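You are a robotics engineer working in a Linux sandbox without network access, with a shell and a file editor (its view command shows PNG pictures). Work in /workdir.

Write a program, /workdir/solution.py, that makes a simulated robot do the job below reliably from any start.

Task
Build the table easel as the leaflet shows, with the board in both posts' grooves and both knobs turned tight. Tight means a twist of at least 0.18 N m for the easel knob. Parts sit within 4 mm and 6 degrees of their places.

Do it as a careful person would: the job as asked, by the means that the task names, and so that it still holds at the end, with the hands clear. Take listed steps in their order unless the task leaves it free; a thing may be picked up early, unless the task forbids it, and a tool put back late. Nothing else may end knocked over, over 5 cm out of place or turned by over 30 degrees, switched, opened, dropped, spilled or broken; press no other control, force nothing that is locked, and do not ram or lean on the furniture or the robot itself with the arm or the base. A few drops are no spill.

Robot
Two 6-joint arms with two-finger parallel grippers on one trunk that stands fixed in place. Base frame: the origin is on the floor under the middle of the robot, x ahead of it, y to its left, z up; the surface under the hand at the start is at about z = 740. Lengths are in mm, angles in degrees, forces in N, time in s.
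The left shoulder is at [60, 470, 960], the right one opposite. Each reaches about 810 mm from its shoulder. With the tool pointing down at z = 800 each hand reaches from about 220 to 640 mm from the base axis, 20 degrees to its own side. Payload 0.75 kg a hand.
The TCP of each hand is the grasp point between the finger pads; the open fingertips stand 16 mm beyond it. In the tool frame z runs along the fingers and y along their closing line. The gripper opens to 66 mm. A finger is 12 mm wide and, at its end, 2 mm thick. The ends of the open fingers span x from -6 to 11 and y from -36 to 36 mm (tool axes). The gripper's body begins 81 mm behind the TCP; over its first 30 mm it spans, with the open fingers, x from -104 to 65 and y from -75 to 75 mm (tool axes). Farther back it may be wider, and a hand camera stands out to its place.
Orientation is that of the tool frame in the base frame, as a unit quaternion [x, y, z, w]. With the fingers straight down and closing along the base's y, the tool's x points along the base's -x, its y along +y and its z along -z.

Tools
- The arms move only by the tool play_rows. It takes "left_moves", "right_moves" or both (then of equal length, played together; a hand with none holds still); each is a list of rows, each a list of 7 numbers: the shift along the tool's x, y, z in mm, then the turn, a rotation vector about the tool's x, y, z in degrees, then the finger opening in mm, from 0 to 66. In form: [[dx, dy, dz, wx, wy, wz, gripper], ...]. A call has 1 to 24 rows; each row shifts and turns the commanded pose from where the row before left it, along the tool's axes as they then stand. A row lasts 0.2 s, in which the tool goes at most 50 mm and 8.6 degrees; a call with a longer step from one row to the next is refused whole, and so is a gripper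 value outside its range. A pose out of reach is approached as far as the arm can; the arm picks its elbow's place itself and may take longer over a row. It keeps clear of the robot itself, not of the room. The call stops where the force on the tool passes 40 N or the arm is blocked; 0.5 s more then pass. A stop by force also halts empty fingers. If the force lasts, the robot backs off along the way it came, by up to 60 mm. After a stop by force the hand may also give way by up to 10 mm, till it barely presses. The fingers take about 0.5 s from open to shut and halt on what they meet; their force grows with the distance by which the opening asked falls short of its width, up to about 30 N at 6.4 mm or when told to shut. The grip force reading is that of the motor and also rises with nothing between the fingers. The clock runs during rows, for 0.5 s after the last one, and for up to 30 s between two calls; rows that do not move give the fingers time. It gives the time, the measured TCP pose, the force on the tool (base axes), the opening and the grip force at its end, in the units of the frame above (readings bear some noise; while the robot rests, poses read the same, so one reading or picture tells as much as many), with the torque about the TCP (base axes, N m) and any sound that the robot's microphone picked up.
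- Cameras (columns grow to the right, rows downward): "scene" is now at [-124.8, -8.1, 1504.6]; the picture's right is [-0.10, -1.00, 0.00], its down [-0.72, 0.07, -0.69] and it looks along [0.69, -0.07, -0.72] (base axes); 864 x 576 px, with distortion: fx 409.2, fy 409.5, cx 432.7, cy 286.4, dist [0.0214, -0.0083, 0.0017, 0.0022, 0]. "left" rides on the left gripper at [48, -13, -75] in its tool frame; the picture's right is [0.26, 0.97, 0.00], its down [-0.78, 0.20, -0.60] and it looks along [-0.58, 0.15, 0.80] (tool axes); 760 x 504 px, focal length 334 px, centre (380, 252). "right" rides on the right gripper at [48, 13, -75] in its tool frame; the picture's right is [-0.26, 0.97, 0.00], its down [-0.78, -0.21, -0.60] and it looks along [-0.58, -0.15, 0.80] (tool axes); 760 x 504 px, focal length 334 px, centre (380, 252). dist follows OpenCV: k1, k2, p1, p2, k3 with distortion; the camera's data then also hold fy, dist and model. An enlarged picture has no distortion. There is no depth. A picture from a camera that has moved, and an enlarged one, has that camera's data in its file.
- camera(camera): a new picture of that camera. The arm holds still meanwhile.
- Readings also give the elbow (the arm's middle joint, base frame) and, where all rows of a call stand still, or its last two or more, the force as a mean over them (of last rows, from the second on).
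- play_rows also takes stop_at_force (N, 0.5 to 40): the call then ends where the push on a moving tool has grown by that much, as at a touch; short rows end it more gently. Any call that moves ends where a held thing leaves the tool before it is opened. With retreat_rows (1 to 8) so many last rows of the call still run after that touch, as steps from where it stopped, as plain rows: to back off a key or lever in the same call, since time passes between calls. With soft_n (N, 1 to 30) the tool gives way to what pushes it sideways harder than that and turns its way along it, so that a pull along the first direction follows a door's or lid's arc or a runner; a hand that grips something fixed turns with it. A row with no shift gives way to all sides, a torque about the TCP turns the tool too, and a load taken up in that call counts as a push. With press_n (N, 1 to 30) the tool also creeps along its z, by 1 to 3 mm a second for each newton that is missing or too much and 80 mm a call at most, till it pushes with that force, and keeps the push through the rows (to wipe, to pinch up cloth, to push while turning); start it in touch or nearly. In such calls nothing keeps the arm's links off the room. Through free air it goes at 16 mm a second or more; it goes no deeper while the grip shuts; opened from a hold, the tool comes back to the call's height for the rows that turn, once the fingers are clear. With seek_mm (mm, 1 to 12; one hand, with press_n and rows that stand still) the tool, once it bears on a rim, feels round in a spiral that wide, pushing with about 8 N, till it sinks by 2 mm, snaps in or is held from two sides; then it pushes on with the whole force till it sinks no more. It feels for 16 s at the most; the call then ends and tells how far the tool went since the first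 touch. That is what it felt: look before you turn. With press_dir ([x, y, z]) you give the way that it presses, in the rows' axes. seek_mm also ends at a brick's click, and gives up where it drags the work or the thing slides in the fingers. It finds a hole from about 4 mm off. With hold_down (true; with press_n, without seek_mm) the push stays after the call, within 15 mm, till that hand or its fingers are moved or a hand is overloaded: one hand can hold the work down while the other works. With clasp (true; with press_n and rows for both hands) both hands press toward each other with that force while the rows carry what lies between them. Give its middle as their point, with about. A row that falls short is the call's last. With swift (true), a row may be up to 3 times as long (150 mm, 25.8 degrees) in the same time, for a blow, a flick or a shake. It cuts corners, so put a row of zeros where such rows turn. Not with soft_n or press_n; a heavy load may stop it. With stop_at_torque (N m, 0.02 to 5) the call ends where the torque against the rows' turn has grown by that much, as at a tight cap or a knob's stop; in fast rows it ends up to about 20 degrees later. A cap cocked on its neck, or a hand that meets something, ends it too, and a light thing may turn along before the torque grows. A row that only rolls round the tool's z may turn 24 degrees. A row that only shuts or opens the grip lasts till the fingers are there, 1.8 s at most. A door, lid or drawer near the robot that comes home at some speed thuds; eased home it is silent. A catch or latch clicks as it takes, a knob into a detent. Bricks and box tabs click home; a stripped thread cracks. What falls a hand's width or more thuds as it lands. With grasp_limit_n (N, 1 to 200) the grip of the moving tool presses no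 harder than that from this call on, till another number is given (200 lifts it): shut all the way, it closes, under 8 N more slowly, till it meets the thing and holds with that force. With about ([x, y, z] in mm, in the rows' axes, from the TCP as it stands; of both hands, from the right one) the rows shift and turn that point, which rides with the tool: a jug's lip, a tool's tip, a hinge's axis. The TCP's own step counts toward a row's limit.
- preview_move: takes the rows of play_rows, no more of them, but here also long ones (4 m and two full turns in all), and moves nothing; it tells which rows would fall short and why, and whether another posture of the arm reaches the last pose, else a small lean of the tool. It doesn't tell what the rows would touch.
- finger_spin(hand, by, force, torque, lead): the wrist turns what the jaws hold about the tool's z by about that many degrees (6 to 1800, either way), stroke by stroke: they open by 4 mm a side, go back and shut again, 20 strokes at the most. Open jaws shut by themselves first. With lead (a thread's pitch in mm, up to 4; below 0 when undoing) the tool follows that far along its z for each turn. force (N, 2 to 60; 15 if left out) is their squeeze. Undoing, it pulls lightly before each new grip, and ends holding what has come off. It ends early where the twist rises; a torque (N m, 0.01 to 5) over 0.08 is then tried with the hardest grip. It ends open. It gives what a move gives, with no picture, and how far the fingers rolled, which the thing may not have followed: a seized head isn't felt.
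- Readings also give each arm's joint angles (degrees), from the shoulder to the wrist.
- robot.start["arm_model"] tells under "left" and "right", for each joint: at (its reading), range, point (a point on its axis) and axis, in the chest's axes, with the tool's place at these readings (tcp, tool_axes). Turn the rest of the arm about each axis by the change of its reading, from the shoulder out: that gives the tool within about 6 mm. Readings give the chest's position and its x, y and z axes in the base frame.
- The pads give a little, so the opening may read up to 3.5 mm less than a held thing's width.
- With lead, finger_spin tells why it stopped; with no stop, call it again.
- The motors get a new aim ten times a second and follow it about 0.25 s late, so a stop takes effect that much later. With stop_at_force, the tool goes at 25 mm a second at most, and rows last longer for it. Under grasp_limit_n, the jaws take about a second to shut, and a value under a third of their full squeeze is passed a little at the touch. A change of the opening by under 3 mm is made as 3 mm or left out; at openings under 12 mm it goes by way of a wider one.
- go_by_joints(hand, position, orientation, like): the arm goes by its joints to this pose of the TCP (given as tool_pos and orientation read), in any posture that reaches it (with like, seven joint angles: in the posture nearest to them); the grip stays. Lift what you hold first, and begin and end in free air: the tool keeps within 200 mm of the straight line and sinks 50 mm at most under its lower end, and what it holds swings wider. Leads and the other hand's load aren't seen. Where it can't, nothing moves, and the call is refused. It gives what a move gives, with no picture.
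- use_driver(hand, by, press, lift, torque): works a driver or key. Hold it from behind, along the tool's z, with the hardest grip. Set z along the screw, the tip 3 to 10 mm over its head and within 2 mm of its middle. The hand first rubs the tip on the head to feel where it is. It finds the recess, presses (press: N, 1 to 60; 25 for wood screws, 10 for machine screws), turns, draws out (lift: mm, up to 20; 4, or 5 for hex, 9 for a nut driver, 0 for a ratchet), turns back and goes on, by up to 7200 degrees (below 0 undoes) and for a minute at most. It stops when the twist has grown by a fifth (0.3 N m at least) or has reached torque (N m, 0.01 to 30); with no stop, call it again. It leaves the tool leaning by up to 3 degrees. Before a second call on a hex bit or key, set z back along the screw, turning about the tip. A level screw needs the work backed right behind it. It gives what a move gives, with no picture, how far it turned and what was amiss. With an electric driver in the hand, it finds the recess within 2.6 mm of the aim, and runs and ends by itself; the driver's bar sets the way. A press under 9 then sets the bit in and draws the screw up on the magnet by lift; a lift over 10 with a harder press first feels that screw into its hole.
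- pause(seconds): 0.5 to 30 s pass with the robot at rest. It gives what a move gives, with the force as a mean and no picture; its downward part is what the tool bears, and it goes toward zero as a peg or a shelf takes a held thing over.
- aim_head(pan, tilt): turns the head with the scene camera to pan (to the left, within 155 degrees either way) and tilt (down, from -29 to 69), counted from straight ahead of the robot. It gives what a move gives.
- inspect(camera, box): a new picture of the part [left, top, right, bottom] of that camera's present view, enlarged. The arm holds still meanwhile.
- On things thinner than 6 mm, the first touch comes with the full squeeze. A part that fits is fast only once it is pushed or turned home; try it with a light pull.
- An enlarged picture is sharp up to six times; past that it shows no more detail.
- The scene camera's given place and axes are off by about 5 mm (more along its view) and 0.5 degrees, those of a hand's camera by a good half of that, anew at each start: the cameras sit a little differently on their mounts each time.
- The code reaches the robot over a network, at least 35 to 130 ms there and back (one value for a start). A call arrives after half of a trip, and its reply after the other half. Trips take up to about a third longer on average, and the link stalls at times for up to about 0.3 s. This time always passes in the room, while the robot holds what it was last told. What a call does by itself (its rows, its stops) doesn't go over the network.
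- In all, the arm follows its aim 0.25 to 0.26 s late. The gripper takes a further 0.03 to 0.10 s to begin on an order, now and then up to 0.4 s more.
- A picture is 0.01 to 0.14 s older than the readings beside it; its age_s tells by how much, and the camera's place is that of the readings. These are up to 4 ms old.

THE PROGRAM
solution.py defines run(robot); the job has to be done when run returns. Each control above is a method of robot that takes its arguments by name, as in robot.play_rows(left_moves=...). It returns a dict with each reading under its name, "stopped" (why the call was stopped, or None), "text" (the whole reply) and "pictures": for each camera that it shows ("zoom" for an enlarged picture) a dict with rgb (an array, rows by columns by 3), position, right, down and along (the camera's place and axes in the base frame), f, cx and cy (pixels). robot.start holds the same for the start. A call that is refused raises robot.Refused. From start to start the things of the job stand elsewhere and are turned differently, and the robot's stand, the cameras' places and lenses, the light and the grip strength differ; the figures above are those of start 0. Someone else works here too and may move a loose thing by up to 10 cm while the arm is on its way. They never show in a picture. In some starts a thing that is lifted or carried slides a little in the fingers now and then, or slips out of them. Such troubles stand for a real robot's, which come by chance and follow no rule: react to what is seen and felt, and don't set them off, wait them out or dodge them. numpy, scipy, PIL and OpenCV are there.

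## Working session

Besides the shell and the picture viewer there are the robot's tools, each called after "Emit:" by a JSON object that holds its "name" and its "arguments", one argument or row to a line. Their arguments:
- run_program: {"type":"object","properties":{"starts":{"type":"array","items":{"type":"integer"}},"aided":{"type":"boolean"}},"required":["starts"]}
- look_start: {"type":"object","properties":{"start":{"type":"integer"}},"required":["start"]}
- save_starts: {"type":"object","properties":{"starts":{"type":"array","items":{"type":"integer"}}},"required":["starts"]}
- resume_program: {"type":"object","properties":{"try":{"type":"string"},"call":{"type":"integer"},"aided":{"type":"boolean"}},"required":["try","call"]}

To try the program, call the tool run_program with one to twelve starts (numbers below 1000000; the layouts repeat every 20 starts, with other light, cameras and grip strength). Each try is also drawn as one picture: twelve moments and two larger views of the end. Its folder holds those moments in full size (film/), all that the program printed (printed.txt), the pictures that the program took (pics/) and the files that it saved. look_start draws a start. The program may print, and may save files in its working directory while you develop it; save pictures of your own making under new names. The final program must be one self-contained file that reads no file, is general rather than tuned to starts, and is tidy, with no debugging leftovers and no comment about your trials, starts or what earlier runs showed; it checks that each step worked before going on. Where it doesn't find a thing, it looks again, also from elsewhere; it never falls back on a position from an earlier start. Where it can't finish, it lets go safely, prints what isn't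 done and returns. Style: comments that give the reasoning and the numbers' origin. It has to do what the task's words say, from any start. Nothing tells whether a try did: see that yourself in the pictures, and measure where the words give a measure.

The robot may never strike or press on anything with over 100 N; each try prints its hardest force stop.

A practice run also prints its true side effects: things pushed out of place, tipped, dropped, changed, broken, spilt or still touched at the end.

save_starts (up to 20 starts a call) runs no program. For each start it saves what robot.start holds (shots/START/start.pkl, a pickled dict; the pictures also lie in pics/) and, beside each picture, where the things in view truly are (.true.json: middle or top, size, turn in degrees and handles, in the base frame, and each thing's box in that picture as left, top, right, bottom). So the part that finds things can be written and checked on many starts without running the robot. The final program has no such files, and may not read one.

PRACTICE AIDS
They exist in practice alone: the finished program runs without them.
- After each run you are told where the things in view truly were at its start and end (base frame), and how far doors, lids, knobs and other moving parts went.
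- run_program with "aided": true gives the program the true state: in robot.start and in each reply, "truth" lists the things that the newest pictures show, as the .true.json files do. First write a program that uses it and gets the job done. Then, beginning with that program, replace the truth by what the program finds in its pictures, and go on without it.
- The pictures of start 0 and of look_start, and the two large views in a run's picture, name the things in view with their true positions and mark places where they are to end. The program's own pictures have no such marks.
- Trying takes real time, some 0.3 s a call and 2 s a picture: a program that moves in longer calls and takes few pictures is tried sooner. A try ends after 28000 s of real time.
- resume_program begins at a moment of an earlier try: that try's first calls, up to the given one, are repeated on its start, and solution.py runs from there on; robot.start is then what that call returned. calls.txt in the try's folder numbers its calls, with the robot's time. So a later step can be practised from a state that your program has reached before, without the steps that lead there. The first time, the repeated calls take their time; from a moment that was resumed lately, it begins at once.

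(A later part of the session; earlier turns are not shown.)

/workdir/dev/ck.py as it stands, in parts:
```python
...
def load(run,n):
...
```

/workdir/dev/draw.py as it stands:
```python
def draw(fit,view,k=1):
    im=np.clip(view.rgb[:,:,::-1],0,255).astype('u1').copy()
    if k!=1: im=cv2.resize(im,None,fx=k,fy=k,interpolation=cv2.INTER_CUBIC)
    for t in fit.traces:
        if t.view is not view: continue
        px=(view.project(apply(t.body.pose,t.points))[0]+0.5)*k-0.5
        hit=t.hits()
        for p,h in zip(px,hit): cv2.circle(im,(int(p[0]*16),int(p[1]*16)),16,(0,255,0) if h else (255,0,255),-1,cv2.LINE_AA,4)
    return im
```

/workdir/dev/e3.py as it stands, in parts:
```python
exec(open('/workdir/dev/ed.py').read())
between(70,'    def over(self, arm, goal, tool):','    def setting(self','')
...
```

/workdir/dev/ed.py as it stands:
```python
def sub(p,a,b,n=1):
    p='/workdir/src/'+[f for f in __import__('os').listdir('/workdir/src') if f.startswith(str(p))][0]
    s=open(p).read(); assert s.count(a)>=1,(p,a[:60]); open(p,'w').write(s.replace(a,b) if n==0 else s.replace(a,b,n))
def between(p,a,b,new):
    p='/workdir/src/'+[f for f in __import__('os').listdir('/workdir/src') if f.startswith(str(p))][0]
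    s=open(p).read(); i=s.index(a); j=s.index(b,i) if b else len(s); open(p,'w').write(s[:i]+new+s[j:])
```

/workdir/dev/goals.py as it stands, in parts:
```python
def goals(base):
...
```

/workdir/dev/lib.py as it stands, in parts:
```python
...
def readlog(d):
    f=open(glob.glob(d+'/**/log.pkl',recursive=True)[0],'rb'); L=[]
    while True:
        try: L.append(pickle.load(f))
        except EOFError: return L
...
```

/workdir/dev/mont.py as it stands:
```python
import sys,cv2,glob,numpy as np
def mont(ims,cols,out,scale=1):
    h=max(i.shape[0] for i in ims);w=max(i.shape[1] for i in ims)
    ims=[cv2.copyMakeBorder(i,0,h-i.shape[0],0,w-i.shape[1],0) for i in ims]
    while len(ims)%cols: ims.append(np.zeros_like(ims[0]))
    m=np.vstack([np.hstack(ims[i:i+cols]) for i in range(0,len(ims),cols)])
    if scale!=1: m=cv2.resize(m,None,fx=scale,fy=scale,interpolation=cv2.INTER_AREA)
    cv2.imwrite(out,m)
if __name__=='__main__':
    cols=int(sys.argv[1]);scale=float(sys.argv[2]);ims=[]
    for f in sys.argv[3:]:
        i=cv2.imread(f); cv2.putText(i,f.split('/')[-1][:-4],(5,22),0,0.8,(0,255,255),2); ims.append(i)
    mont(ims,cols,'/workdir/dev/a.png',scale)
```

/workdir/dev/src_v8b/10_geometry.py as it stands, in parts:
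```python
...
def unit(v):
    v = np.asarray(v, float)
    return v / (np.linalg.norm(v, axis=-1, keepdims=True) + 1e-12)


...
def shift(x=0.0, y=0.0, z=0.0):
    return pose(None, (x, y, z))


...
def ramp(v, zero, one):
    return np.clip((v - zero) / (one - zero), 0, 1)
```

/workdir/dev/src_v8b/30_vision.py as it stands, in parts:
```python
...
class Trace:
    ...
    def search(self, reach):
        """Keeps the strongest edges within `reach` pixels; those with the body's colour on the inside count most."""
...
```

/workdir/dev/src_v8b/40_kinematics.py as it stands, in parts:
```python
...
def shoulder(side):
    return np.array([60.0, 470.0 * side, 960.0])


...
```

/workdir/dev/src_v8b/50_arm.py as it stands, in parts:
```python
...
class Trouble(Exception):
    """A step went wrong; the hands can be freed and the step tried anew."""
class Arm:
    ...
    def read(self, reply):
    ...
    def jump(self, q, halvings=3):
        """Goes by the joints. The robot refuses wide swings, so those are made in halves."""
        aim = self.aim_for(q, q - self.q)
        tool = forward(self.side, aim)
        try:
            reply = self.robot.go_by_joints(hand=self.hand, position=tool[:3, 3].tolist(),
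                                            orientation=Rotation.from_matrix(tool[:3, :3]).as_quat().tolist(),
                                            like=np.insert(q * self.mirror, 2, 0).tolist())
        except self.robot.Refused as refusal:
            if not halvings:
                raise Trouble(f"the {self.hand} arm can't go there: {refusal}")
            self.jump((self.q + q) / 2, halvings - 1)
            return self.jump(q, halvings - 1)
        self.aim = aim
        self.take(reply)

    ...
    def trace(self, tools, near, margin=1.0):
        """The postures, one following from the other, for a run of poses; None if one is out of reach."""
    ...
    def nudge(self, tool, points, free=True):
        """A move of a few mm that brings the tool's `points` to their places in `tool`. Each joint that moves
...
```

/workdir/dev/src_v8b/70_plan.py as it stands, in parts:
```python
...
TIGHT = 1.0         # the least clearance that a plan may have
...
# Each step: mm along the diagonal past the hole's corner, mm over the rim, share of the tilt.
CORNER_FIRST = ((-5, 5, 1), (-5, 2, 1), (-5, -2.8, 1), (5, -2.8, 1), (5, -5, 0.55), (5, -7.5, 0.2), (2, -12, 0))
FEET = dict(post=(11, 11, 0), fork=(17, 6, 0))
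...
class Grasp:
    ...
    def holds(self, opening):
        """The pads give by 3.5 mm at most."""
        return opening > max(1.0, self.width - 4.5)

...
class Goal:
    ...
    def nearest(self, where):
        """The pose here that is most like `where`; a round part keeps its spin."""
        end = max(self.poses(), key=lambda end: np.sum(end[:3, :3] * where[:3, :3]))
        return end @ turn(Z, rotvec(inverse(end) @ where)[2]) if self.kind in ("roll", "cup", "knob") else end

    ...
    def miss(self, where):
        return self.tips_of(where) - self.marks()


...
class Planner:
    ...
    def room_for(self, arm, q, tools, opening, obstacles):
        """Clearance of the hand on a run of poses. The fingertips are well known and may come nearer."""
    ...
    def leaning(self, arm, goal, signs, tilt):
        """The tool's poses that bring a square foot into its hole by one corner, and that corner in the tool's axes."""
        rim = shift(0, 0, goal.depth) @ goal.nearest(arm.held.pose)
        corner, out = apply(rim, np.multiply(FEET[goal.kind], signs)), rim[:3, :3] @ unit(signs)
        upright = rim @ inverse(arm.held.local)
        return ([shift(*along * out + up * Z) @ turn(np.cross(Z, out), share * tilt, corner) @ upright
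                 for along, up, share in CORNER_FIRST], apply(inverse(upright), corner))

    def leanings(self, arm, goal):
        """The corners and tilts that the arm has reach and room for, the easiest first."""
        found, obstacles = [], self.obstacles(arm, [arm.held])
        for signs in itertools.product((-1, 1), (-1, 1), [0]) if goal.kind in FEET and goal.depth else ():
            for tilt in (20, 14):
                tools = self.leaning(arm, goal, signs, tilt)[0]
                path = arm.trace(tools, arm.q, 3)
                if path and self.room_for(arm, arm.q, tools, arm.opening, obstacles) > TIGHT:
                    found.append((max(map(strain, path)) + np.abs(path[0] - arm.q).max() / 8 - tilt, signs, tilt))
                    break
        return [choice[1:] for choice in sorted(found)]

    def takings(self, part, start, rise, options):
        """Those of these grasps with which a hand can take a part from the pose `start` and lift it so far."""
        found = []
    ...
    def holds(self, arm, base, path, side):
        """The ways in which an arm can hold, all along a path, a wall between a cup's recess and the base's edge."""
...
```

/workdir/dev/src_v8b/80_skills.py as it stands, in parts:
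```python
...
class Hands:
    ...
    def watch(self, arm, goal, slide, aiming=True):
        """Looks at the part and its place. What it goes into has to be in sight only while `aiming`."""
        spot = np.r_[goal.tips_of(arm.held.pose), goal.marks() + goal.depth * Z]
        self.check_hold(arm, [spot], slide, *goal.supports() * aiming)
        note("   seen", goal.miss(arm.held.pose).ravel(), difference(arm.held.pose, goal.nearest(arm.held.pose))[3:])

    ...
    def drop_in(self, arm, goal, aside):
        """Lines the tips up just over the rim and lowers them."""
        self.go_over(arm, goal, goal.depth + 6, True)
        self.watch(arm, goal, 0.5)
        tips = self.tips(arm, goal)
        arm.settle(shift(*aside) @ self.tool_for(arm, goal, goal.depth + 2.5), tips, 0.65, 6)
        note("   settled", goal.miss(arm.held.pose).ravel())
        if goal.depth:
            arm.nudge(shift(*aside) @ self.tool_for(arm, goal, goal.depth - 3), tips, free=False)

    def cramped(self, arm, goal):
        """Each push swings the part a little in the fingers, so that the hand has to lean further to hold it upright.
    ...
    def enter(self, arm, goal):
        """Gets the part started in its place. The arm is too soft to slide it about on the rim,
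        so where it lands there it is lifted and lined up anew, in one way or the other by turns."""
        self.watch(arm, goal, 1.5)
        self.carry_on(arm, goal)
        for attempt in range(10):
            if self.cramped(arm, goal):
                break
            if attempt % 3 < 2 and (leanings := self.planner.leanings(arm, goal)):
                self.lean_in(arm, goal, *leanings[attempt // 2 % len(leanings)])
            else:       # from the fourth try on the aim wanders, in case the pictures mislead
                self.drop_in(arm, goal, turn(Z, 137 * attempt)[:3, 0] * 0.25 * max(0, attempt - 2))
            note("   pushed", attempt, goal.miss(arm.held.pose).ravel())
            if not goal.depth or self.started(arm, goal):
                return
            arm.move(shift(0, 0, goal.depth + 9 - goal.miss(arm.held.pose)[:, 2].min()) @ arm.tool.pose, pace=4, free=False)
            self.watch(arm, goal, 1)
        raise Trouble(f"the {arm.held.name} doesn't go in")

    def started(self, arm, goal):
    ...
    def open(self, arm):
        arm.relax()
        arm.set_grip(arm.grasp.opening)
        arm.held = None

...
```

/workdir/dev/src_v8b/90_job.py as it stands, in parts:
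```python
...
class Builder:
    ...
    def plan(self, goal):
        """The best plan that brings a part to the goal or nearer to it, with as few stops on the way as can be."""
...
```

```bash
cd /workdir; cat dev/t13.py | head -40; cat dev/lib.py; cat dev/ck.py; grep -n "PLAN\|base \[" runs/029_start334/notes.txt | head -40; for d in runs/02[5-9]_*; do grep -H "PLAN right cup" $d/notes.txt | head -2; done | cut -c1-200
```

```text
exec(open('/workdir/dev/lib.py').read())
import time
note=lambda *a:print("    ",*a[1:7],end="") if a[0]=="PLAN" else None
checkpoint=trace_fit=lambda *a:None
class R: pass
def mock(i):
    r=R(); r.start=pickle.load(open(f'/workdir/shots/{i}/start.pkl','rb')); B=Builder(r); room=B.room
    for a in room.arms:
        a.camera.local=inverse(forward(a.side,a.q))@stated_pose(r.start['pictures'][a.hand]); a.q=B.hands.home(a); a.update_bodies()
    room.things=truth_bodies(i); p=r.start['pictures']['scene']; room.whole=View(p,room.head,stated_pose(p)); B.list_goals(); return B
def dry(i):
    B=mock(i); room=B.room; P=B.planner; print('start',i)
    if room.missing(): print('   missing',room.missing()); return
    while (path:=B.base_path()):
        t=time.time()
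        while not P.drag(B.base,path): path=path[:-2]; assert len(path)>1
        B.base.pose=path[-1]; print('    drag %.1fs'%(time.time()-t),len(path),path[-1][:2,3])
    for g in B.goals:
        while not g.part:
            t=time.time()
            try: p=B.plan(g)
            except Trouble as e:
                print('   FAIL',g.title,e); part=[x for x in room.all(g.kind) if all(x is not o.part for o in B.goals)][0]; part.pose=g.poses()[0]; g.seat(part,B.base); break
            t1=time.time(); a=p.arm; a.opening=p.grasp.opening; n=[]
            try:
                n.append(len(P.way(a,p.start))); tools=p.grasp.approach(p.part.pose); tools.append(shift(0,0,B.rise(p.part))@tools[-1]); a.q=a.trace(tools,p.start)[-1]; a.opening=p.grasp.width; a.update_bodies()
                p.part.attach(a.tool); p.part.local=inverse(p.grasp.local); a.held=p.part
                n.append(len(P.way(a,p.arrival))); a.held=None; p.part.parent=None; p.part.local=p.end
                a.q=a.trace(P.setting(a,p.goal,p.grasp,p.end@p.grasp.local),p.arrival)[-1]; a.opening=p.grasp.opening; a.update_bodies()
                n.append(len(P.way(a,B.hands.home(a))))
            except Trouble as e: print('   FAIL way',n,e)
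            a.held=None; p.part.parent=None; p.part.local=p.end; a.q=B.hands.home(a); a.update_bodies()
            print('         plan %.1fs ways %.1fs'%(t1-t,time.time()-t1),n,'z',(p.end@p.grasp.local)[:3,2])
            p.goal.seat(p.part,B.base)
if __name__=='__main__':
  for i in map(int,sys.argv[1:]): dry(i)
import glob, json, pickle, sys, os
import numpy as np, cv2
np.set_printoptions(precision=2,suppress=True,linewidth=200)
for _f in sorted(glob.glob('/workdir/src/[0-9]*.py')): exec(compile(open(_f).read(),_f,'exec'))
sys.path.insert(0,'/workdir/dev')
from mont import mont
def loadpic(p):
    c=json.load(open(p+'.json')); c['rgb']=cv2.imread(p+'.png')[:,:,::-1]; return c
exec(open('/workdir/dev/draw.py').read())
def truth_bodies(i,things=None):
    T=things or json.load(open(f'/workdir/shots/{i}/pics/000_scene.true.json'))['things']; out=[]
    ry=[t['yaw'] for t in T if t['name']=='paper roll'][0]
    for t in T:
        n=t['name'].split()[-1]
        if n not in SHAPES: continue
        sh=SHAPES[n]; mid=(sh.corners.min(0)+sh.corners.max(0))/2
        if n=='tray': t={**t,'yaw':t['yaw']+90,'centre':[*t['centre'][:2],748]}
        yaw=t['yaw']; R={'fork':turn(X,-90),'board':turn(X,-90),'roll':turn(Y,90),'post':turn(Y,90)@turn(Z,180)}.get(n,np.eye(4))
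        if n=='post': yaw=ry
        out.append(Body(n,SHAPES[n],shift(*t['centre'])@turn(Z,yaw)@R@shift(*-mid)))
    return out
def rundir(n=None):
    return sorted(glob.glob('/workdir/runs/*'))[-1] if n is None else glob.glob('/workdir/runs/%03d_*'%int(n))[0]
def readlog(d):
    f=open(glob.glob(d+'/**/log.pkl',recursive=True)[0],'rb'); L=[]
    while True:
        try: L.append(pickle.load(f))
        except EOFError: return L
def callpic(d,k): return loadpic(glob.glob(d+'/pics/%03d_*.png'%k)[0][:-4])
exec(open('/workdir/dev/lib.py').read())
import time
note=print
checkpoint=trace_fit=lambda *a:None
class _R: pass
def load(run,n):
    d='/workdir/runs/'+run; r=_R(); r.start=readlog(d)[0][2]; B=Builder(r); R=B.room
    f=sorted((int(os.path.basename(p)[2:-4]),p) for p in glob.glob(d+'/ck*.pkl')); c=pickle.load(open([p for k,p in f if k<=n][-1],'rb')); R.head.local=c['head']
    for a,s in zip(R.arms,c['arms']):
        a.camera.local=s.pop('cam'); a.__dict__.update(s); a.update_bodies()
    R.things=[Body(n,SHAPES[n],l) for n,l,*_ in c['things']]
    for t,(n,l,p,play,pivot) in zip(R.things,c['things']): t.parent=None if p is None else R.things[p]; t.play=t.doubt=play; t.pivot=pivot
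    p=loadpic(sorted(glob.glob(d+'/pics/*_scene.png'))[1][:-4]); R.whole=View(p,R.head,stated_pose(p)); B.list_goals()
    for t in R.things:
        if not t.parent: t.lay()
    for g,k,tight in zip(B.goals,c['goals'],c.get('tight',[1]*11)):
        if k is not None: g.seat(R.things[k],B.base); g.tight=tight
    return B
5:[10]    twins base [(1225, 1423), (511, 1139)] False
52:[68] base [331.86  -3.76] -90.16196890488915 wanted [334.33  -3.89] -89.99999999990898
55:[71] PLAN right fork -> right fork 7.6 left [-0.   -3.28 46.  ] [-26.  45.  80. -15.  88. -19.] [-49.  48.  74. -76.  36.  99.]
79:[107] PLAN left fork -> left fork 7.9 left [-0.01 -2.52 46.  ] [-39.  36.  89.  -9.  69. -26.] [-27.  40. 111.  72. -63. -27.]
134:[180] PLAN put down -> tray []
151:[200] PLAN left fork -> left fork 6.6 left [-0.05 -2.32 46.03] [-36.  48.  72. -14.  89. -23.] [-30.  33. 110.  86. -48. -43.]
176:[237] PLAN paper roll -> paper roll 2.5 right [0. 0. 0.] [  3.  18. 116.   1.  36.   6.] [ 52.  46.  60.   8.  67. -36.]
207:[278] PLAN left post -> left post 4.7 right [  0.   0. 136.] [  23.   46.   68.    6.   75. -155.] [  51.   39.   94.  -54.  -46. -139.]
236:[320] PLAN right post -> socket 6.6 right [  0.   0. 100.] [  18.   44.   74.    8.   81. -162.] [  30.   23.  127.  -70.  -57. -147.]
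261:[358] PLAN right post -> right post 1.3 right [  0.   0. 124.] [ 52.  22.  76.   2.  83. -34.] [ 52.  23.  85.   2.  72. 146.]
286:[398] PLAN board -> board 16.5 left [-24.29   0.    66.59] [-54.  28. 127. -86. -54. -51.] [-55.  24.  51. -12.  92.  35.]
344:[469] PLAN rail -> rail 4.8 right [0.   0.02 2.07] [ 14.  23. 113.  -1.  35.  20.] [ 56.  34.  56.   7.  82. -29.]
377:[511] PLAN left knob -> left knob 4.0 right [ 0.  0. 13.] [ 23.  29. 108.  -1.  72.  -2.] [ 58.  40.  49.  19.  66. 148.]
469:[647] PLAN right knob -> right knob 0.1 right [ 0.  0. 13.] [  34.   12.  130.    2.   39. -142.] [52. 21. 75.  2. 84. 86.]
570:[787] PLAN right cup -> right cup 7.3 left [ 0.  0. 38.] [-26.  26. 103.  -2.  72.  -1.] [-74.  55.  47.  19.  74. 101.]
781:[1013] PLAN right cup -> right cup 7.7 right [ 0.  0. 44.] [ 70.  34.  88. -18.  67. -54.] [ 69.  29.  96. -25.  59. -69.]
804:[1047]    lost base [332.27  -4.52 755.6 ] False
805:[1049]    twins base [(-1151, 286), (-1095, 276)] False
807:[1051]    twins base [(-1149, 290), (-1102, 275)] False
811:[1065]    twins base [(-1156, 287), (-1118, 269)] False
813:[1067]    twins base [(-1160, 285), (-1128, 265)] False
817:[1070]    twins base [(-1183, 276), (-1087, 281)] True
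822:[1091]    twins base [(-1166, 283), (-1113, 271)] False
827:[1112]    twins base [(-1223, 260), (-1145, 258)] False
830:[1123] PLAN put down -> tray []
833:[1131]    twins base [(-1175, 289), (-1096, 287)] False
837:[1146]    twins base [(-1146, 290), (-1096, 277)] False
841:[1149]    twins base [(-1088, 312), (-1005, 312)] True
844:[1160] PLAN put down -> tray []
847:[1169]    twins base [(-1158, 285), (-1073, 285)] True
850:[1180] PLAN put down -> tray []
853:[1188]    twins base [(-1104, 308), (-1047, 297)] False
856:[1199] PLAN put down -> tray []
859:[1208]    twins base [(-1182, 275), (-1111, 270)] False
869:[1235]    twins base [(-1158, 286), (-1106, 273)] False
runs/027_start117/notes.txt:[717] PLAN right cup -> right cup 4.1 left [ 0.  0. 38.] [ -2.  20. 114.  -1.  64.  -9.] [-72.  47.  63.  22.  70.  74.]
runs/027_start201/notes.txt:[802] PLAN right cup -> right cup 7.1 left [ 0.  0. 38.] [-26.  25. 105.  -2.  71.   2.] [-74.  55.  49.  20.  73. 104.]
runs/027_start206/notes.txt:[953] PLAN right cup -> right cup 4.4 left [ 0.  0. 38.] [ -1.  23. 108.   2.  68.  -4.] [-75.  47.  63.  24.  65.  95.]
runs/027_start211/notes.txt:[784] PLAN right cup -> right cup 8.7 left [ 0.  0. 38.] [ -1.  27. 111. -28.  72. 147.] [-76.  46.  73.  38.  29. -60.]
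runs/027_start214/notes.txt:[826] PLAN right cup -> right cup 11.6 left [ 0.  0. 38.] [-30.  25. 105.   3.  71.  10.] [-74.  62.  35.  19.  80. 103.]
runs/027_start219/notes.txt:[707] PLAN right cup -> right cup 5.2 left [ 0.  0. 38.] [-14.  21. 112.   1.  66.  11.] [-72.  50.  57.  19.  68. 104.]
runs/027_start222/notes.txt:[712] PLAN right cup -> right cup 7.0 left [ 0.  0. 38.] [ -0.  32. 102. -27.  82. 154.] [-72.  42.  79.  35.  29. -50.]
runs/027_start222/notes.txt:[764] PLAN right cup -> right cup 7.4 left [ 0.  0. 38.] [ -43.   28.  108.   30.   76. -144.] [-72.  42.  80.  37.  28. -52.]
runs/027_start229/notes.txt:[830] PLAN right cup -> right cup 5.4 left [ 0.  0. 38.] [ -35.   37.   92.   17.   85. -153.] [-74.  45.  73.  43.  42. -80.]
runs/027_start232/notes.txt:[786] PLAN right cup -> right cup 5.5 left [ 0.  0. 44.] [  8.  35.  90.  -8.  86. -14.] [-68.  45.  68.  28.  50. 120.]
runs/028_start300/notes.txt:[719] PLAN right cup -> right cup 12.6 left [ 0.  0. 44.] [  3.  21. 122. -41.  62. 143.] [-75.  45.  72.  36.  31. -57.]
runs/028_start303/notes.txt:[788] PLAN right cup -> right cup 7.2 left [ 0.  0. 38.] [-17.  22. 110.  -2.  67. -13.] [-75.  55.  47.  25.  72. 102.]
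runs/028_start304/notes.txt:[725] PLAN right cup -> right cup 8.5 left [ 0.  0. 38.] [-31.  24. 106.   0.  70.  -6.] [-76.  59.  42.  24.  76. 100.]
runs/028_start305/notes.txt:[785] PLAN right cup -> right cup 7.7 left [ 0.  0. 38.] [  2.  28. 108. -30.  76. 152.] [-72.  41.  83.  41.  27. -60.]
runs/028_start307/notes.txt:[739] PLAN right cup -> right cup 15.2 left [ 0.  0. 44.] [-30.  17. 117.   8.  65.  13.] [-79.  64.  30.  22.  83. 101.]
runs/028_start310/notes.txt:[785] PLAN right cup -> right cup 5.6 left [ 0.  0. 44.] [-26.  38.  83.   4.  88.  12.] [-68.  48.  63.  25.  51. 118.]
runs/028_start313/notes.txt:[1005] PLAN right cup -> right cup 11.4 left [ 0.  0. 38.] [-25.  21. 112.   2.  65.  14.] [-74.  62.  35.  16.  78. 102.]
runs/028_start315/notes.txt:[780] PLAN right cup -> right cup 8.6 left [ 0.  0. 38.] [ -7.  19. 116.   1.  65.  -3.] [-76.  58.  41.  22.  75. 102.]
runs/028_start317/notes.txt:[867] PLAN right cup -> right cup 4.0 left [ 0.  0. 38.] [ -3.  20. 113.   1.  64.  -5.] [-74.  46.  66.  23.  69.  73.]
runs/029_start321/notes.txt:[812] PLAN right cup -> right cup 7.0 left [ 0.  0. 38.] [-16.  20. 114.   1.  67.  10.] [-74.  53.  51.  20.  72. 105.]
runs/029_start323/notes.txt:[757] PLAN right cup -> right cup 7.2 left [ 0.  0. 38.] [-18.  23. 108.  -0.  68.  -8.] [-75.  56.  47.  25.  73. 102.]
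runs/029_start326/notes.txt:[761] PLAN right cup -> right cup 4.7 left [ 0.  0. 38.] [-12.  24. 107.  -1.  68. -11.] [-74.  48.  61.  24.  66.  97.]
runs/029_start328/notes.txt:[723] PLAN right cup -> right cup 6.0 left [ 0.  0. 38.] [-10.  20. 114.   0.  67.  -9.] [-75.  51.  56.  25.  70.  99.]
runs/029_start329/notes.txt:[764] PLAN right cup -> right cup 5.4 left [ 0.  0. 38.] [ -35.   37.   91.   17.   85. -153.] [-74.  46.  72.  43.  44. -81.]
runs/029_start330/notes.txt:[821] PLAN right cup -> right cup 5.0 left [ 0.  0. 38.] [-24.  39.  83.   1.  88.   7.] [-68.  48.  63.  25.  51. 117.]
runs/029_start332/notes.txt:[795] PLAN right cup -> right cup 4.5 left [ 0.  0. 38.] [ 2. 37. 86.  0. 89. -1.] [-68.  46.  68.  29.  50. 118.]
runs/029_start333/notes.txt:[799] PLAN right cup -> right cup 10.6 left [ 0.  0. 38.] [-26.  19. 115.   2.  64.  15.] [-74.  61.  37.  16.  77. 102.]
runs/029_start334/notes.txt:[787] PLAN right cup -> right cup 7.3 left [ 0.  0. 38.] [-26.  26. 103.  -2.  72.  -1.] [-74.  55.  47.  19.  74. 101.]
runs/029_start334/notes.txt:[1013] PLAN right cup -> right cup 7.7 right [ 0.  0. 44.] [ 70.  34.  88. -18.  67. -54.] [ 69.  29.  96. -25.  59. -69.]
runs/029_start336/notes.txt:[939] PLAN right cup -> right cup 5.7 left [ 0.  0. 38.] [-24.  40.  80.  -1.  90.  -3.] [-69.  50.  60.  28.  52. 117.]
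runs/029_start338/notes.txt:[792] PLAN right cup -> right cup 5.4 left [ 0.  0. 38.] [-21.  39.  82.  -2.  88.  -1.] [-68.  49.  62.  27.  51. 119.]
runs/029_start339/notes.txt:[746] PLAN right cup -> right cup 5.6 left [ 0.  0. 38.] [-14.  22. 110.   0.  67.  11.] [-72.  50.  57.  19.  68. 104.]
```

```bash
cd /workdir; cat > dev/t91.py <<'E'
exec(open('/workdir/dev/ck.py').read())
note=lambda *a:print('   ',*a[:8]) if a[0]=='PLAN' else None
old=strain
for run,n in (('029_start334',787),('029_start333',799),('028_start307',739),('029_start323',757),('028_start313',1005),('029_start336',939),('029_start328',723)):
    B=load(run,n); print(run)
    for w in (0,4,8):
        strain=lambda q:old(q)+w*ramp(q[2],70,40)
        B.plan(B.goals[9])
E
OMP_NUM_THREADS=1 python3 -u dev/t91.py
```

```text
029_start334
    PLAN right cup -> right cup 7.3 left [ 0.  0. 38.] [-26.  26. 103.  -2.  72.  -1.]
    PLAN right cup -> right cup 10.2 left [ 0.  0. 38.] [-26.  26. 103.  -2.  72.  -1.]
    PLAN right cup -> right cup 13.0 left [ 0.  0. 38.] [-26.  26. 103.  -2.  72.  -1.]
029_start333
    PLAN right cup -> right cup 10.6 left [ 0.  0. 38.] [-26.  19. 115.   2.  64.  15.]
    PLAN right cup -> right cup 11.9 left [ 0.  0. 44.] [ -49.   32.   99.   19.   82. -152.]
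    PLAN right cup -> right cup 11.9 left [ 0.  0. 44.] [ -49.   32.   99.   19.   82. -152.]
028_start307
    PLAN right cup -> right cup 15.2 left [ 0.  0. 44.] [-30.  17. 117.   8.  65.  13.]
    PLAN right cup -> right cup 19.2 left [ 0.  0. 44.] [-30.  17. 117.   8.  65.  13.]
    PLAN right cup -> right cup 23.2 left [ 0.  0. 44.] [-30.  17. 117.   8.  65.  13.]
029_start323
    PLAN right cup -> right cup 7.2 left [ 0.  0. 38.] [-18.  23. 108.  -0.  68.  -8.]
    PLAN right cup -> right cup 7.8 left [ 0.  0. 38.] [ 17.  24. 116. -28.  70. 150.]
    PLAN right cup -> right cup 7.8 left [ 0.  0. 38.] [ 17.  24. 116. -28.  70. 150.]
028_start313
    PLAN right cup -> right cup 11.4 left [ 0.  0. 38.] [-25.  21. 112.   2.  65.  14.]
    PLAN right cup -> right cup 12.3 left [ 0.  0. 44.] [ -48.   34.   97.   20.   82. -151.]
    PLAN right cup -> right cup 12.3 left [ 0.  0. 44.] [ -48.   34.   97.   20.   82. -151.]
029_start336
    PLAN right cup -> right cup 5.7 left [ 0.  0. 38.] [-24.  40.  80.  -1.  90.  -3.]
    PLAN right cup -> right cup 6.3 left [ 0.  0. 38.] [-12.  45.  77.  -3.  99.  -4.]
    PLAN right cup -> right cup 6.3 left [ 0.  0. 38.] [-12.  45.  77.  -3.  99.  -4.]
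029_start328
    PLAN right cup -> right cup 6.0 left [ 0.  0. 38.] [-10.  20. 114.   0.  67.  -9.]
    PLAN right cup -> right cup 7.7 left [ 0.  0. 38.] [-10.  20. 114.   0.  67.  -9.]
    PLAN right cup -> right cup 9.4 left [ 0.  0. 38.] [-10.  20. 114.   0.  67.  -9.]
```

```bash
cd /workdir; grep -v "REFUSED\|nudge\|rolled\|cand" runs/029_start334/notes.txt | awk -F'[][]' '$2>=940 && $2<=1046' | cut -c1-170; python3 dev/tr.py 029_start334 cup 1045 | tail -22; cat src/20_shapes.py | sed -n '/^class Body/,$p'
```

```text
[941]    settled [-1.66 -0.52 25.25]
[942]    pushed 9 [-0.5 -0.6 25.8]
[945]       fit   | [ 0.02  0.28 -0.05  0.02 -0.01  0.02] | 0.94 0.90
[945]    seen [-1.09  3.97 28.47] [1.66 0.31 0.01]
[945] TROUBLE advance the cup doesn't go in 
[952]       fit  post 0.63 post 0.55 | | 0.95
[953]    refind post True [ 0.7   0.24 -0.39 -0.15  0.01  0.89]  0.97
[953] CHECKPOINT
[958]       fit  finger 0.55 | [ 0.62 -0.09 -0.    0.03 -0.1   0.02] | 0.99 0.91
[958]    seen [-4.45 11.   36.54] [1.1  0.79 0.  ]
[961]       fit  finger 0.55 | [ 0.01 -0.   -0.07  0.01 -0.02  0.03] | 0.97 0.94
[961]    seen [-2.23  8.28 28.39] [-0.11 -0.06 -0.  ]
[967]    settled [-2.67  9.85 21.57]
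[968]    pushed 0 [-1.    6.71 21.44]
[969]    pressed [-0.83  6.4  21.32]
[972]       fit  finger 0.55 | [ 0.03 -0.04  0.07  0.04 -0.04 -0.02] | 0.98 0.95
[972]    seen [-2.32 12.55 29.41] [ 0.34 -0.41  0.  ]
[975]       fit  finger 0.64 | [ 0.21  0.09  0.06  0.03 -0.02 -0.02] | 0.95 0.99
[975]    seen [-2.84  6.07 21.73] [0.78 0.32 0.  ]
[981]    settled [-1.79  4.64 21.07]
[982]    pushed 1 [-0.43  2.74 19.67]
[983]    pressed [ 0.24  0.24 18.64]
[985]       fit  finger 0.64 | [-0.02  0.03  0.03  0.01 -0.01 -0.02] | 0.97 1.00
[985]    seen [ 0.14 -0.21 19.38] [0.82 0.88 0.  ]
[986]    urged [ 1.17 -1.52 13.06]
[988]       fit  cup 0.51 finger 0.50 | [-0.03  0.07 -0.02  0.01  0.02  0.02] | 0.89 0.99
[988]    seen [ 1.79 -1.59 12.68] [ 0.37  0.72 -0.  ]
[989]    slid [ 2.99 -1.76  7.98]
[990]    slid [ 2.98 -1.92  7.89]
[992]       fit  cup 0.46 finger 0.48 finger 0.44 | [ 0.07 -0.03 -0.17 -0.02  0.01 -0.03] | 0.84 0.99
[992]    seen [ 3.61 -1.74  7.25] [-0.75  0.25 -0.  ]
[993]    pressed [ 3.51 -1.92  2.75]
[994]    pressed [ 3.69 -1.97  2.27]
[996]       fit  base 0.63 cup 0.45 finger 0.44 finger 0.52 | [-0.13  0.14  0.02 -0.03  0.01 -0.01] | 0.78 0.95
[996]    seen [ 4.43 -2.15  2.67] [-0.48  1.6  -0.01]
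[997]    slid [ 4.53 -2.15  2.67]
[999]       fit  base 0.63 cup 0.41 finger 0.44 finger 0.45 | [-0.06  0.03 -0.03 -0.01  0.01 -0.01] | 0.77 0.95
[999]    seen [ 4.84 -2.33  3.24] [-0.58  1.5  -0.01]
[1000]    pressed [ 5.78 -3.47 -5.54]
[1005]       fit adrift cup 0.36 finger 0.50 | [ 0.01  0.04  0.03 -0.04 -0.01 -0.05] | 0.54 0.97
[1006]    relocate left -44 0.55 [ 0.14 -0.16  0.69  0.43 -0.02 -0.25]
[1006]       fit astray cup 0.37 finger 0.50 | [ 0.01  0.04  0.03 -0.04 -0.01 -0.06] | 0.53 0.97
[1006]    refind cup True [ -2.08   0.17 -11.01  -2.37   0.07  -0.13] free 0.42
[1006]       fit  cup 0.56 finger 0.50 | [ 0.1   0.09  0.25 -0.03 -0.02 -0.05] | 0.64 0.97
[1006]    twins cup [(-19, 83)] False
[1006] TROUBLE advance the cup lies otherwise than was thought 
[1011]       fit  post 0.63 post 0.55 cup 0.37 | | 0.91
[1012]    refind post True [-0.25 -1.01  0.01 -0.23 -0.05  1.21]  0.98
[1013]    refind cup True [ -0.96 -11.38  -0.19   0.09   1.18   0.59]  0.47
[1013] CHECKPOINT
[1013] PLAN right cup -> right cup 7.7 right [ 0.  0. 44.] [ 70.  34.  88. -18.  67. -54.] [ 69.  29.  96. -25.  59. -69.]
[1020]       fit astray cup 0.33 | [ 0.43  0.18  0.41  0.03 -0.08  0.17] | 0.67 0.90
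[1020]    refind cup True [ 9.83 -3.53 -1.68 -0.86  0.31  0.17]  0.52
[1020]       fit  cup 0.51 | [ 0.48  0.16  0.43  0.02 -0.07  0.18] | 0.76 0.90
[1020]    twins cup [(-36, 70)] False
[1023]       fit  board 0.61 cup 0.48 finger 0.45 | [ 0.31 -0.32 -0.26  0.08  0.03  0.04] | 0.73 0.97
[1026] at grasp [ 0.43  1.74  2.07  0.17 -0.32 -0.13]
[1027] closed 45.6 44
[1030]       fit adrift board 0.19 post 0.24 cup 0.42 finger 0.36 finger 0.37 | [ 0.02 -0.03 -0.11  0.03 -0.   -0.05] | 0.63 0.93
[1031]    relocate right 60 0.67 [ 2.73  0.88 10.48  1.32  0.2  -0.31]
[1031]       fit  board 0.19 post 0.24 cup 0.42 finger 0.36 finger 0.37 | [ 0.02 -0.04 -0.12  0.03 -0.   -0.05] | 0.63 0.93
[1031] lifted 45.5 [-0.34  0.68  5.12 -0.04  2.27 -0.01]
[1035]       fit adrift board 0.25 post 0.54 cup 0.36 finger 0.24 finger 0.35 | [-0.3  -0.3  -0.23 -0.07  0.02  0.01] | 0.58 0.89
[1036]    relocate right -20 0.57 [-0.5   0.03 -0.71 -0.19  0.05 -0.16]
[1036]       fit astray board 0.25 post 0.54 cup 0.36 finger 0.24 finger 0.35 | [-0.3  -0.32 -0.24 -0.07  0.02  0.01] | 0.58 0.89
[1036]    refind cup True [ -3.28   1.32   2.26  -3.2  -13.43  -1.84]  0.51
[1036]       fit  board 0.22 post 0.53 cup 0.48 finger 0.23 finger 0.35 | [-0.13 -0.13  0.09 -0.1   0.05  0.03] | 0.56 0.98
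[1036]    seen [-13.35   2.29  34.55] [ 1.63 14.02 -0.05]
[1039] TROUBLE advance the base has moved 
[1046]       fit  base 0.06 board 0.04 rail 0.06 post 0.42 post 0.28 cup 0.17 knob 0.13 knob 0.08 | | 0.18
833 0 cup [287 -85 796 109   2]
842 0 cup [289 -87 803 109   0]
856 0 cup [289 -84 808 109   1]
870 0 cup [289 -85 812 109   1]
873 0 cup [288 -81 803 109   1]
886 0 cup [286 -78 801 109   1]
897 0 cup [285 -78 807 109   2]
920 0 cup [286 -83 806 111   1]
931 0 cup [289 -78 805 111   2]
952 0 cup [ 248  519 1023  -73   21]
955 0 cup [ 243  107 1037   91    4]
957 0 cup [284 -72 812  85   1]
960 0 cup [285 -74 804  85   2]
971 0 cup [284 -70 805  85   1]
974 0 cup [284 -77 797  85   2]
984 0 cup [286 -81 795  83   8]
987 0 cup [287 -83 795  78  14]
991 0 cup [289 -83 794  77  19]
1004 0 cup [297 -85 789  79  34]
1029 0 cup [296 -86 821  76  29]
1034 0 cup [296 -83 846  96  28]
1039 0 cup [ 281 -111  918 -175   14]
class Body:
    """A shape at a pose, given in its parent's frame (the room's if it has none).

    `doubt` is the covariance of that pose at the next look: of the shift of the `pivot` and of the
    turn, along the parent's axes. After a look it goes back to `play`. `bounds` holds a pose and the
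    least and greatest shifts and turns from it that the body's floor or `seat` allows. `ties` lists
    its holes that are on a stud, each as (point, post, point of the post)."""

    def __init__(self, name, shape=None, local=None, parent=None):
        self.name, self.shape, self.parent = name, shape, parent
        self.local = np.eye(4) if local is None else local
        self.bounds = self.seat = None
        self.ties, self.flat = [], True
        self.guesses = []             # other poses that it may have taken since it was last seen
        self.allow(0, 0)

    @property
    def pose(self):
        return self.local if self.parent is None else self.parent.pose @ self.local

    @pose.setter
    def pose(self, value):
        self.local = value if self.parent is None else inverse(self.parent.pose) @ value

    def attach(self, parent):
        where = self.pose
        self.parent, self.bounds, self.seat, self.ties = parent, None, None, []
        self.pose = where

    def lineage(self):
        return [self] + (self.parent.lineage() if self.parent else [])

    def allow(self, shifts, turns, pivot=(0, 0, 0)):
        self.play = self.doubt = variances(shifts, turns)
        self.pivot = np.asarray(pivot, float)

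    def loosen(self, shifts, turns):
        self.doubt = self.play + variances(shifts, turns)

    def lay(self, flat=True):
        """A loose thing may shift and turn in the plane. Its height is only as sure as the pictures are;
        less so if it doesn't lie `flat` on a known floor."""
        self.attach(None)
        self.flat, ease = flat, 1 if flat else 6
        self.allow((0.7, 0.7, 0.25 * ease), (0.1 * ease, 0.1 * ease, 0.5 if self.name != "knob" else 3), self.shape.middle)
        height, tilt = (0.7, 0.3) if self.name == "base" else (1.2, 0.7)
        slack = ease * np.array([np.inf, np.inf, height, tilt, tilt, np.inf])
        self.bounds = self.local, -slack, slack

    def confine(self):
        """Without this, a pose would wander off in the directions that the pictures show poorly."""
        if self.bounds:
            anchor, low, high = self.bounds
            step = np.clip(difference(self.local, anchor, self.pivot), low, high)
            self.local = twist(step, apply(anchor, self.pivot)) @ anchor


def placed(bodies):
    return [(body.shape, body.pose) for body in bodies]


def variances(shifts, turns):
    return np.diag(np.r_[np.broadcast_to(shifts, 3), np.broadcast_to(turns, 3)] ** 2 + 1e-6)
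```

```bash
cd /workdir; cat > dev/t92.py <<'E'
import glob,re,numpy as np,collections
rows=collections.defaultdict(list)
for f in sorted(glob.glob('/workdir/runs/02[5-9]_*/notes.txt')):
    kind=None; L=[l for l in open(f) if not any(w in l for w in('nudge','REFUSED',' fit '))]
    for i,l in enumerate(L):
        m=re.search(r'PLAN (.*?) -> (.*?) [\d\[]',l)
        if m: kind=m[1].split()[-1]+('' if m[2] not in('tray',"rail's top") else '-berth')
        if ' settled' in l:
            v=np.array(re.search(r'settled \[(.*?)\]',l)[1].split(),float).reshape(-1,3)
            nxt=[x for x in L[i+2:i+14] if 'pushed' in x or 'END' in x or 'TROUBLE' in x or 'slid' in x]
            rows[kind].append((np.abs(v[:,:2]).max(),bool(nxt) and ('END' in nxt[0] or 'slid' in nxt[0]),f.split('/')[-2],l.split()[0]))
for k,R in rows.items():
    print(k,len(R),end=': ')
    for lo,hi in((0,.7),(.7,1.2),(1.2,2),(2,3),(3,4),(4,99)):
        S=[r for r in R if lo<=r[0]<hi]; print(f'{lo}-{hi}: {sum(r[1] for r in S)}/{len(S)}',end='  ')
    print([r[2:] for r in R if r[0]>3])
E
python3 dev/t92.py
```

```text
roll 38: 0-0.7: 15/17  0.7-1.2: 8/9  1.2-2: 9/9  2-3: 3/3  3-4: 0/0  4-99: 0/0  []
board 114: 0-0.7: 10/32  0.7-1.2: 6/18  1.2-2: 7/34  2-3: 6/21  3-4: 3/7  4-99: 0/2  [('027_start222', '[356]'), ('027_start229', '[433]'), ('027_start237', '[421]'), ('027_start237', '[463]'), ('027_start237', '[953]'), ('027_start237', '[1145]'), ('028_start316', '[435]'), ('029_start321', '[432]'), ('029_start336', '[528]')]
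rail 34: 0-0.7: 12/13  0.7-1.2: 8/9  1.2-2: 7/7  2-3: 4/5  3-4: 0/0  4-99: 0/0  []
knob 92: 0-0.7: 43/61  0.7-1.2: 6/13  1.2-2: 10/15  2-3: 3/3  3-4: 0/0  4-99: 0/0  []
cup 82: 0-0.7: 41/50  0.7-1.2: 6/8  1.2-2: 7/14  2-3: 3/6  3-4: 0/1  4-99: 2/3  [('029_start330', '[850]'), ('029_start334', '[852]'), ('029_start334', '[967]'), ('029_start334', '[981]')]
post 23: 0-0.7: 14/20  0.7-1.2: 0/1  1.2-2: 2/2  2-3: 0/0  3-4: 0/0  4-99: 0/0  []
fork 9: 0-0.7: 4/8  0.7-1.2: 0/1  1.2-2: 0/0  2-3: 0/0  3-4: 0/0  4-99: 0/0  []
down-berth 3: 0-0.7: 3/3  0.7-1.2: 0/0  1.2-2: 0/0  2-3: 0/0  3-4: 0/0  4-99: 0/0  []
```

```bash
cd /workdir; cat runs/02[5-9]_*/notes.txt | grep REFUSED | sed 's/^\[[0-9]*\]//; s/[-0-9.]\+/N/g' | cut -c1-260 | sort | uniq -c | sort -rn | head; cat dev/logger.py; cat > dev/t93.py <<'E'
exec(open('/workdir/dev/lib.py').read())
for d in sorted(glob.glob('/workdir/runs/02[7-9]_*')):
    L=readlog(d); last={}
    for i,e in enumerate(L):
        name,kw,r=e[:3]
        if not isinstance(r,dict): continue
        if name=='go_by_joints' and kw['hand']+'_tool_pos' in last:
            h=kw['hand']; a=np.array(last[h+'_joint angles']); 
            if np.abs(np.array(kw['like'])-a).max()<0.5: print(d[-8:],i,h,np.array(r[h+'_tool_pos'])-last[h+'_tool_pos'],round(r['time_s']-last['time_s'],1),round(last[h+'_tool_pos'][2]))
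        if 'left_tool_pos' in r: last=r
E
python3 dev/t93.py | awk '$NF<1000' | head -40
```

```text
    297  REFUSED go_by_joints it found no way there; nothing moved

# ---- development only: record every call ----
import pickle as _pk, sys as _sys, time as _tm, base64 as _b64, traceback as _tb
np.set_printoptions(precision=2,suppress=True,linewidth=220,legacy='1.25')
class _Rec:
    def __init__(s,robot):
        s._r=robot; s.Refused=robot.Refused; s.start=robot.start; s._f=open('log.pkl','wb'); s.n=_N0; s._put('start',{},robot.start)
    def _put(s,n,k,r):
        if isinstance(r,dict): r={**r,'pictures':{c:{a:b for a,b in p.items() if a!='rgb'} for c,p in r.get('pictures',{}).items()}}
        _pk.dump((n,k,r),s._f); s._f.flush()
    def __getattr__(s,n):
        def call(**k):
            s.n+=1
            try: r=getattr(s._r,n)(**k)
            except s.Refused as e:
                s.n-=1; note('REFUSED',n,str(e)[:200]); raise
            s._put(n,k,r)
            if r.get('stopped'): note('STOPPED',n,r['stopped'])
            if 'sound' in r and r['sound']: note('SOUND',r['sound'])
            return r
        return call
_vi=View.__init__; _fi=Fit.__init__
def _v(s,picture,carrier,offset=np.eye(4),balance=(1,1,1)):
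    _vi(s,picture,carrier,offset,balance); s._d=(int(np.asarray(picture['rgb'])[::8,::8].sum()),{a:b for a,b in picture.items() if a!='rgb'},offset,balance)
def _f(s,views,subjects,free,others=()):
    s._d=(list(views),list(subjects),list(others),[b.doubt for b in free]); _fi(s,views,subjects,free,others)
View.__init__=_v; Fit.__init__=_f; _ff=None
def trace_fit(fit,tag=''):
    global _ff
    _ff=_ff or open('fits.pkl','wb'); views,subjects,others,doubts=fit._d
    B=list(dict.fromkeys(x for b in subjects+others+fit.free+[v.carrier for v in views] for x in b.lineage())); ix=lambda l:[B.index(b) for b in l]
    _pk.dump(dict(n=_rec.n,tag=tag,views=[(*v._d,B.index(v.carrier)) for v in views],subjects=ix(subjects),others=ix(others),free=ix(fit.free),doubts=doubts,starts=fit.starts,
        bodies=[(b.name,float(b.shape.middle[1] if b.name=='finger' else -b.shape.solids[3].middle[1]) if b.name in('finger','tool') else 0,b.local,B.index(b.parent) if b.parent else None,b.pivot) for b in B],bounds=[b.bounds for b in B]),_ff); _ff.flush()
    note('      fit',tag,' '.join('%s %.2f'%(b.name,fit.firmness(b)) for b in dict.fromkeys(t.body for t in fit.traces) if fit.lengths([b])[1]>20 and fit.firmness(b)<0.65),'|',*[fit.moved(b) for b in fit.free if b.name in('tool','head')],'|',*['%.2f'%fit.support([b for b in subjects if b.name!='finger' and not(b.parent and b.parent.name=='tool')],[v]) for v in views[:3]])
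def checkpoint(B):
    R=B.room; T=R.things; ix=lambda t:T.index(t) if t in T else None
    d=dict(n=_rec.n,things=[(t.name,t.local if t.parent in T else t.pose,ix(t.parent),t.play,t.pivot) for t in T],bounds=[t.bounds for t in T],tight=[g.tight for g in B.goals],head=R.head.local,goals=[ix(g.part) for g in B.goals],
           arms=[{k:getattr(a,k) for k in('errors','covariance','trails','balance','grip','aim','q')}|dict(cam=a.camera.local) for a in R.arms])
    _pk.dump(d,open('ck%03d.pkl'%_rec.n,'wb')); note('CHECKPOINT')
def restore(robot):
    B=Builder(robot); R=B.room; d=_pk.loads(_b64.b64decode(_CK)); R.head.local=d['head']
    for a,s in zip(R.arms,d['arms']):
        a.camera.local=s.pop('cam'); a.__dict__.update(s); a.update_bodies()
    R.things=[Body(n,SHAPES[n],l) for n,l,*_ in d['things']]
    for t,(n,l,p,play,pivot) in zip(R.things,d['things']): t.parent=None if p is None else R.things[p]; t.play=t.doubt=play; t.pivot=pivot
    R.face_table(); B.list_goals()
    for t in R.things:
        if not t.parent: t.lay()
    for g,k,tight in zip(B.goals,d['goals'],d['tight']):
        if k is not None: g.seat(R.things[k],B.base); g.tight=tight
    return B
_run=run
def run(robot):
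    global _out,_rec,note
    _rec=_Rec(robot); _out=open('notes.txt','w'); t0=_tm.time()
    def note(*a): print('[%d]'%_rec.n,*a,file=_out,flush=True)
    try:
        if 'experiment' in globals(): experiment(restore(_rec) if _CK else Builder(_rec))
        elif _CK: B=restore(_rec); B.prepare=lambda: None; B.build()
        else: _run(_rec)
    except Exception as e:
        note(_tb.format_exc()); print('CRASH',repr(e)[:200])
    finally: print('calls %d wall %.0f s'%(_rec.n,_tm.time()-t0))
start206 242 right [0.1 0.1 0. ] 0.7 793
start206 421 left [ 0.  -0.1  0. ] 0.8 936
start206 486 left [ 0.2 -0.3  0. ] 3.8 860
start214 46 left [ 0.3 -0.3  0. ] 3.7 810
start214 47 right [0. 0. 0.] 0.7 810
start218 41 left [ 0.4 -0.1 -1.9] 30.7 808
start218 48 left [ 0.1  0.1 -2.6] 30.8 809
start218 55 left [ 0.7  0.3 -1.8] 30.7 809
start218 75 left [ 0.3  0.  -0.8] 30.7 808
start218 82 left [ 0.5  0.4 -1.3] 30.8 808
start218 89 left [ 0.7  0.2 -0.8] 30.8 808
start218 145 left [-0.3  0.2 -1.2] 30.7 809
start218 152 left [ 0.5  0.3 -1.5] 30.7 810
start218 159 left [ 0.6 -0.1 -1.6] 30.8 809
start218 178 left [ 0.5  0.4 -3.1] 30.7 809
start218 185 left [ 0.9 -0.6 -0.4] 30.7 809
start218 192 left [-0.6  1.  -2.1] 30.8 810
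start222 726 left [-1.1  0.   0.4] 30.9 830
start229 52 left [ 0.1 -0.2  0. ] 3.5 838
start229 53 right [-0.3 -0.4  0. ] 0.8 809
start229 77 left [ 0.4 -0.3  0.3] 0.7 838
start229 78 right [0.4 1.1 0.3] 0.8 806
start308 420 left [-0.2 -0.1 -0.4] 4.4 870
start308 431 left [-0.8  0.6 -0.2] 4.1 868
start310 59 left [-0.4  0.4  0. ] 0.8 789
start310 62 right [-0.4 -0.1  0. ] 0.8 774
start313 144 left [-0.1  0.   0.1] 2.2 863
start313 287 left [0.  0.1 0.1] 0.9 830
start313 504 right [ 0.1  0.2 -0.1] 0.8 798
start316 556 left [-0.4  0.3 -0.9] 0.8 995
start316 606 left [-0.1  0.2 -0.4] 0.8 989
start316 625 left [ 0.   0.2 -0.4] 0.8 980
start316 644 left [ 0.   0.2 -0.5] 0.8 979
start316 676 left [-0.1  0.3 -0.7] 0.8 976
start316 696 left [-0.3 -0.2  0.2] 0.8 974
start323 49 left [ 1.5 -1.6 -0.2] 4.8 812
start323 50 right [-0.1  0.   0. ] 0.7 809
start326 259 right [-0.4 -0.5  0.1] 0.9 809
start329 48 left [ 0.  -0.6  0. ] 4.9 812
start329 49 right [-0.3 -0.4 -0.1] 0.8 809
```

```bash
cd /workdir; cat > /tmp/e1.py <<'E'
exec(open('/workdir/dev/ed.py').read())
sub(50,'''        """Goes by the joints. The robot refuses wide swings, so those are made in halves."""
        aim =''','''        """Goes by the joints. The robot refuses wide swings, so those are made in halves.
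        This sets the commanded pose anew, which can drift over many rows. So whatever was learnt
        beyond the 0.6 degrees by which the sag may be misjudged no longer holds."""
        bias = self.trails.mean(0)
        self.trails += np.clip(bias, -0.6, 0.6) - bias
        aim =''')
sub(70,"((-5, 5, 1), (-5, 2, 1), (-5, -2.8, 1), (5, -2.8, 1), (5, -5, 0.55), (5, -7.5, 0.2), (2, -12, 0))",
       "((-5, 5, 1), (-5, 2, 1), (-5, -3, 1), (5, -4.3, 1), (5, -6, 0.55), (5, -8, 0.2), (2, -12, 0))")
between(70,'''        """The corners and tilts that the arm has reach''','''        return [choice[1:] for choice''','''        """The corners and tilts that the arm has reach and room for, the easiest first.
        A corner toward the shoulder is preferred: pushed outward, the soft arm tends to rise out of the hole."""
        found, obstacles, end = [], self.obstacles(arm, [arm.held]), goal.nearest(arm.held.pose)
        outward = unit((end[:3, 3] - shoulder(arm.side)) * (1, 1, 0)) @ end[:3, :3]
        for signs in itertools.product((-1, 1), (-1, 1), [0]) if goal.kind in FEET and goal.depth else ():
            for tilt in (20, 14):
                tools = self.leaning(arm, goal, signs, tilt)[0]
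                path = arm.trace(tools, arm.q, 3)
                if path and self.room_for(arm, arm.q, tools, arm.opening, obstacles) > TIGHT:
                    cost = max(map(strain, path)) + np.abs(path[0] - arm.q).max() / 8 - tilt + 2 * outward @ signs
                    found.append((cost, signs, tilt))
                    break
''')
sub(80,"if attempt % 3 < 2 and (leanings","if attempt % 2 == 0 and (leanings")
sub(80,'''pace=4, free=False)
            self.watch(arm, goal, 1)
        raise Trouble(f"the {arm.held.name} doesn't go in")''','''pace=4, free=False)
            arm.jump(arm.q)
            self.watch(arm, goal, 1)
        raise Trouble(f"the {arm.held.name} doesn't go in")''')
sub(80,'''        """Lines the tips up just over the rim and lowers them."""''','''        """Lines the tips up just over the rim and lowers them. From far off that would only swing the part in the fingers."""''')
sub(80,'''        if goal.depth:
            arm.nudge(shift(*aside)''','''        if goal.depth:
            if np.abs(goal.miss(arm.held.pose) - aside)[:, :2].max() > 4.5:
                raise Trouble(f"the {arm.held.name} can't be lined up with its place")
            arm.nudge(shift(*aside)''')
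E
python3 /tmp/e1.py; grep -n "def shoulder" -A3 src/*.py; sed -n '/^def cup_shape/,/^def /p;/^def base_shape/,/^def /p' src/20_shapes.py; python3 dev/fits.py 029_start334 988 996 1006
```

```text
src/40_kinematics.py:17:def shoulder(side):
src/40_kinematics.py-18-    return np.array([60.0, 470.0 * side, 960.0])
src/40_kinematics.py-19-
src/40_kinematics.py-20-
def base_shape():
    """Origin in the middle of the top; x along it, y toward the forks."""
    s = Shape("wood").prism(rectangle(250, 172, 10), -30, 0, (1, 0, 1))
    for side in (-1, 1):
        for hole in (rectangle(23, 23, 0, (side * POST_X, 0)), rectangle(13, 35, 0, (side * FORK_X, FORK_Y)),
                     circle(22.7, (side * CUP_X, CUP_Y))):
            s.outline(hole, 0, 1, 0.1, rim=True)
    return s.finish()


def fork_shape():
def cup_shape():
    """Origin under the bottom; z toward the mouth."""
    s = Shape("yellow").prism(circle(21.8), 0, 54, (1.6, 0, 0.4))
    s.outline(circle(19.8), 54, 1, 0.2, rim=True)
    return s.finish(creases=False)


def knob_shape():
988 base 0.76 board 1.00 post 0.99 cup 0.55 finger 0.50 finger 0.66
996 base 0.64 board 1.00 post 0.95 cup 0.45 finger 0.44 finger 0.52
1006 base 0.73 post 0.88 cup 0.51 finger 0.85 finger 0.50
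```

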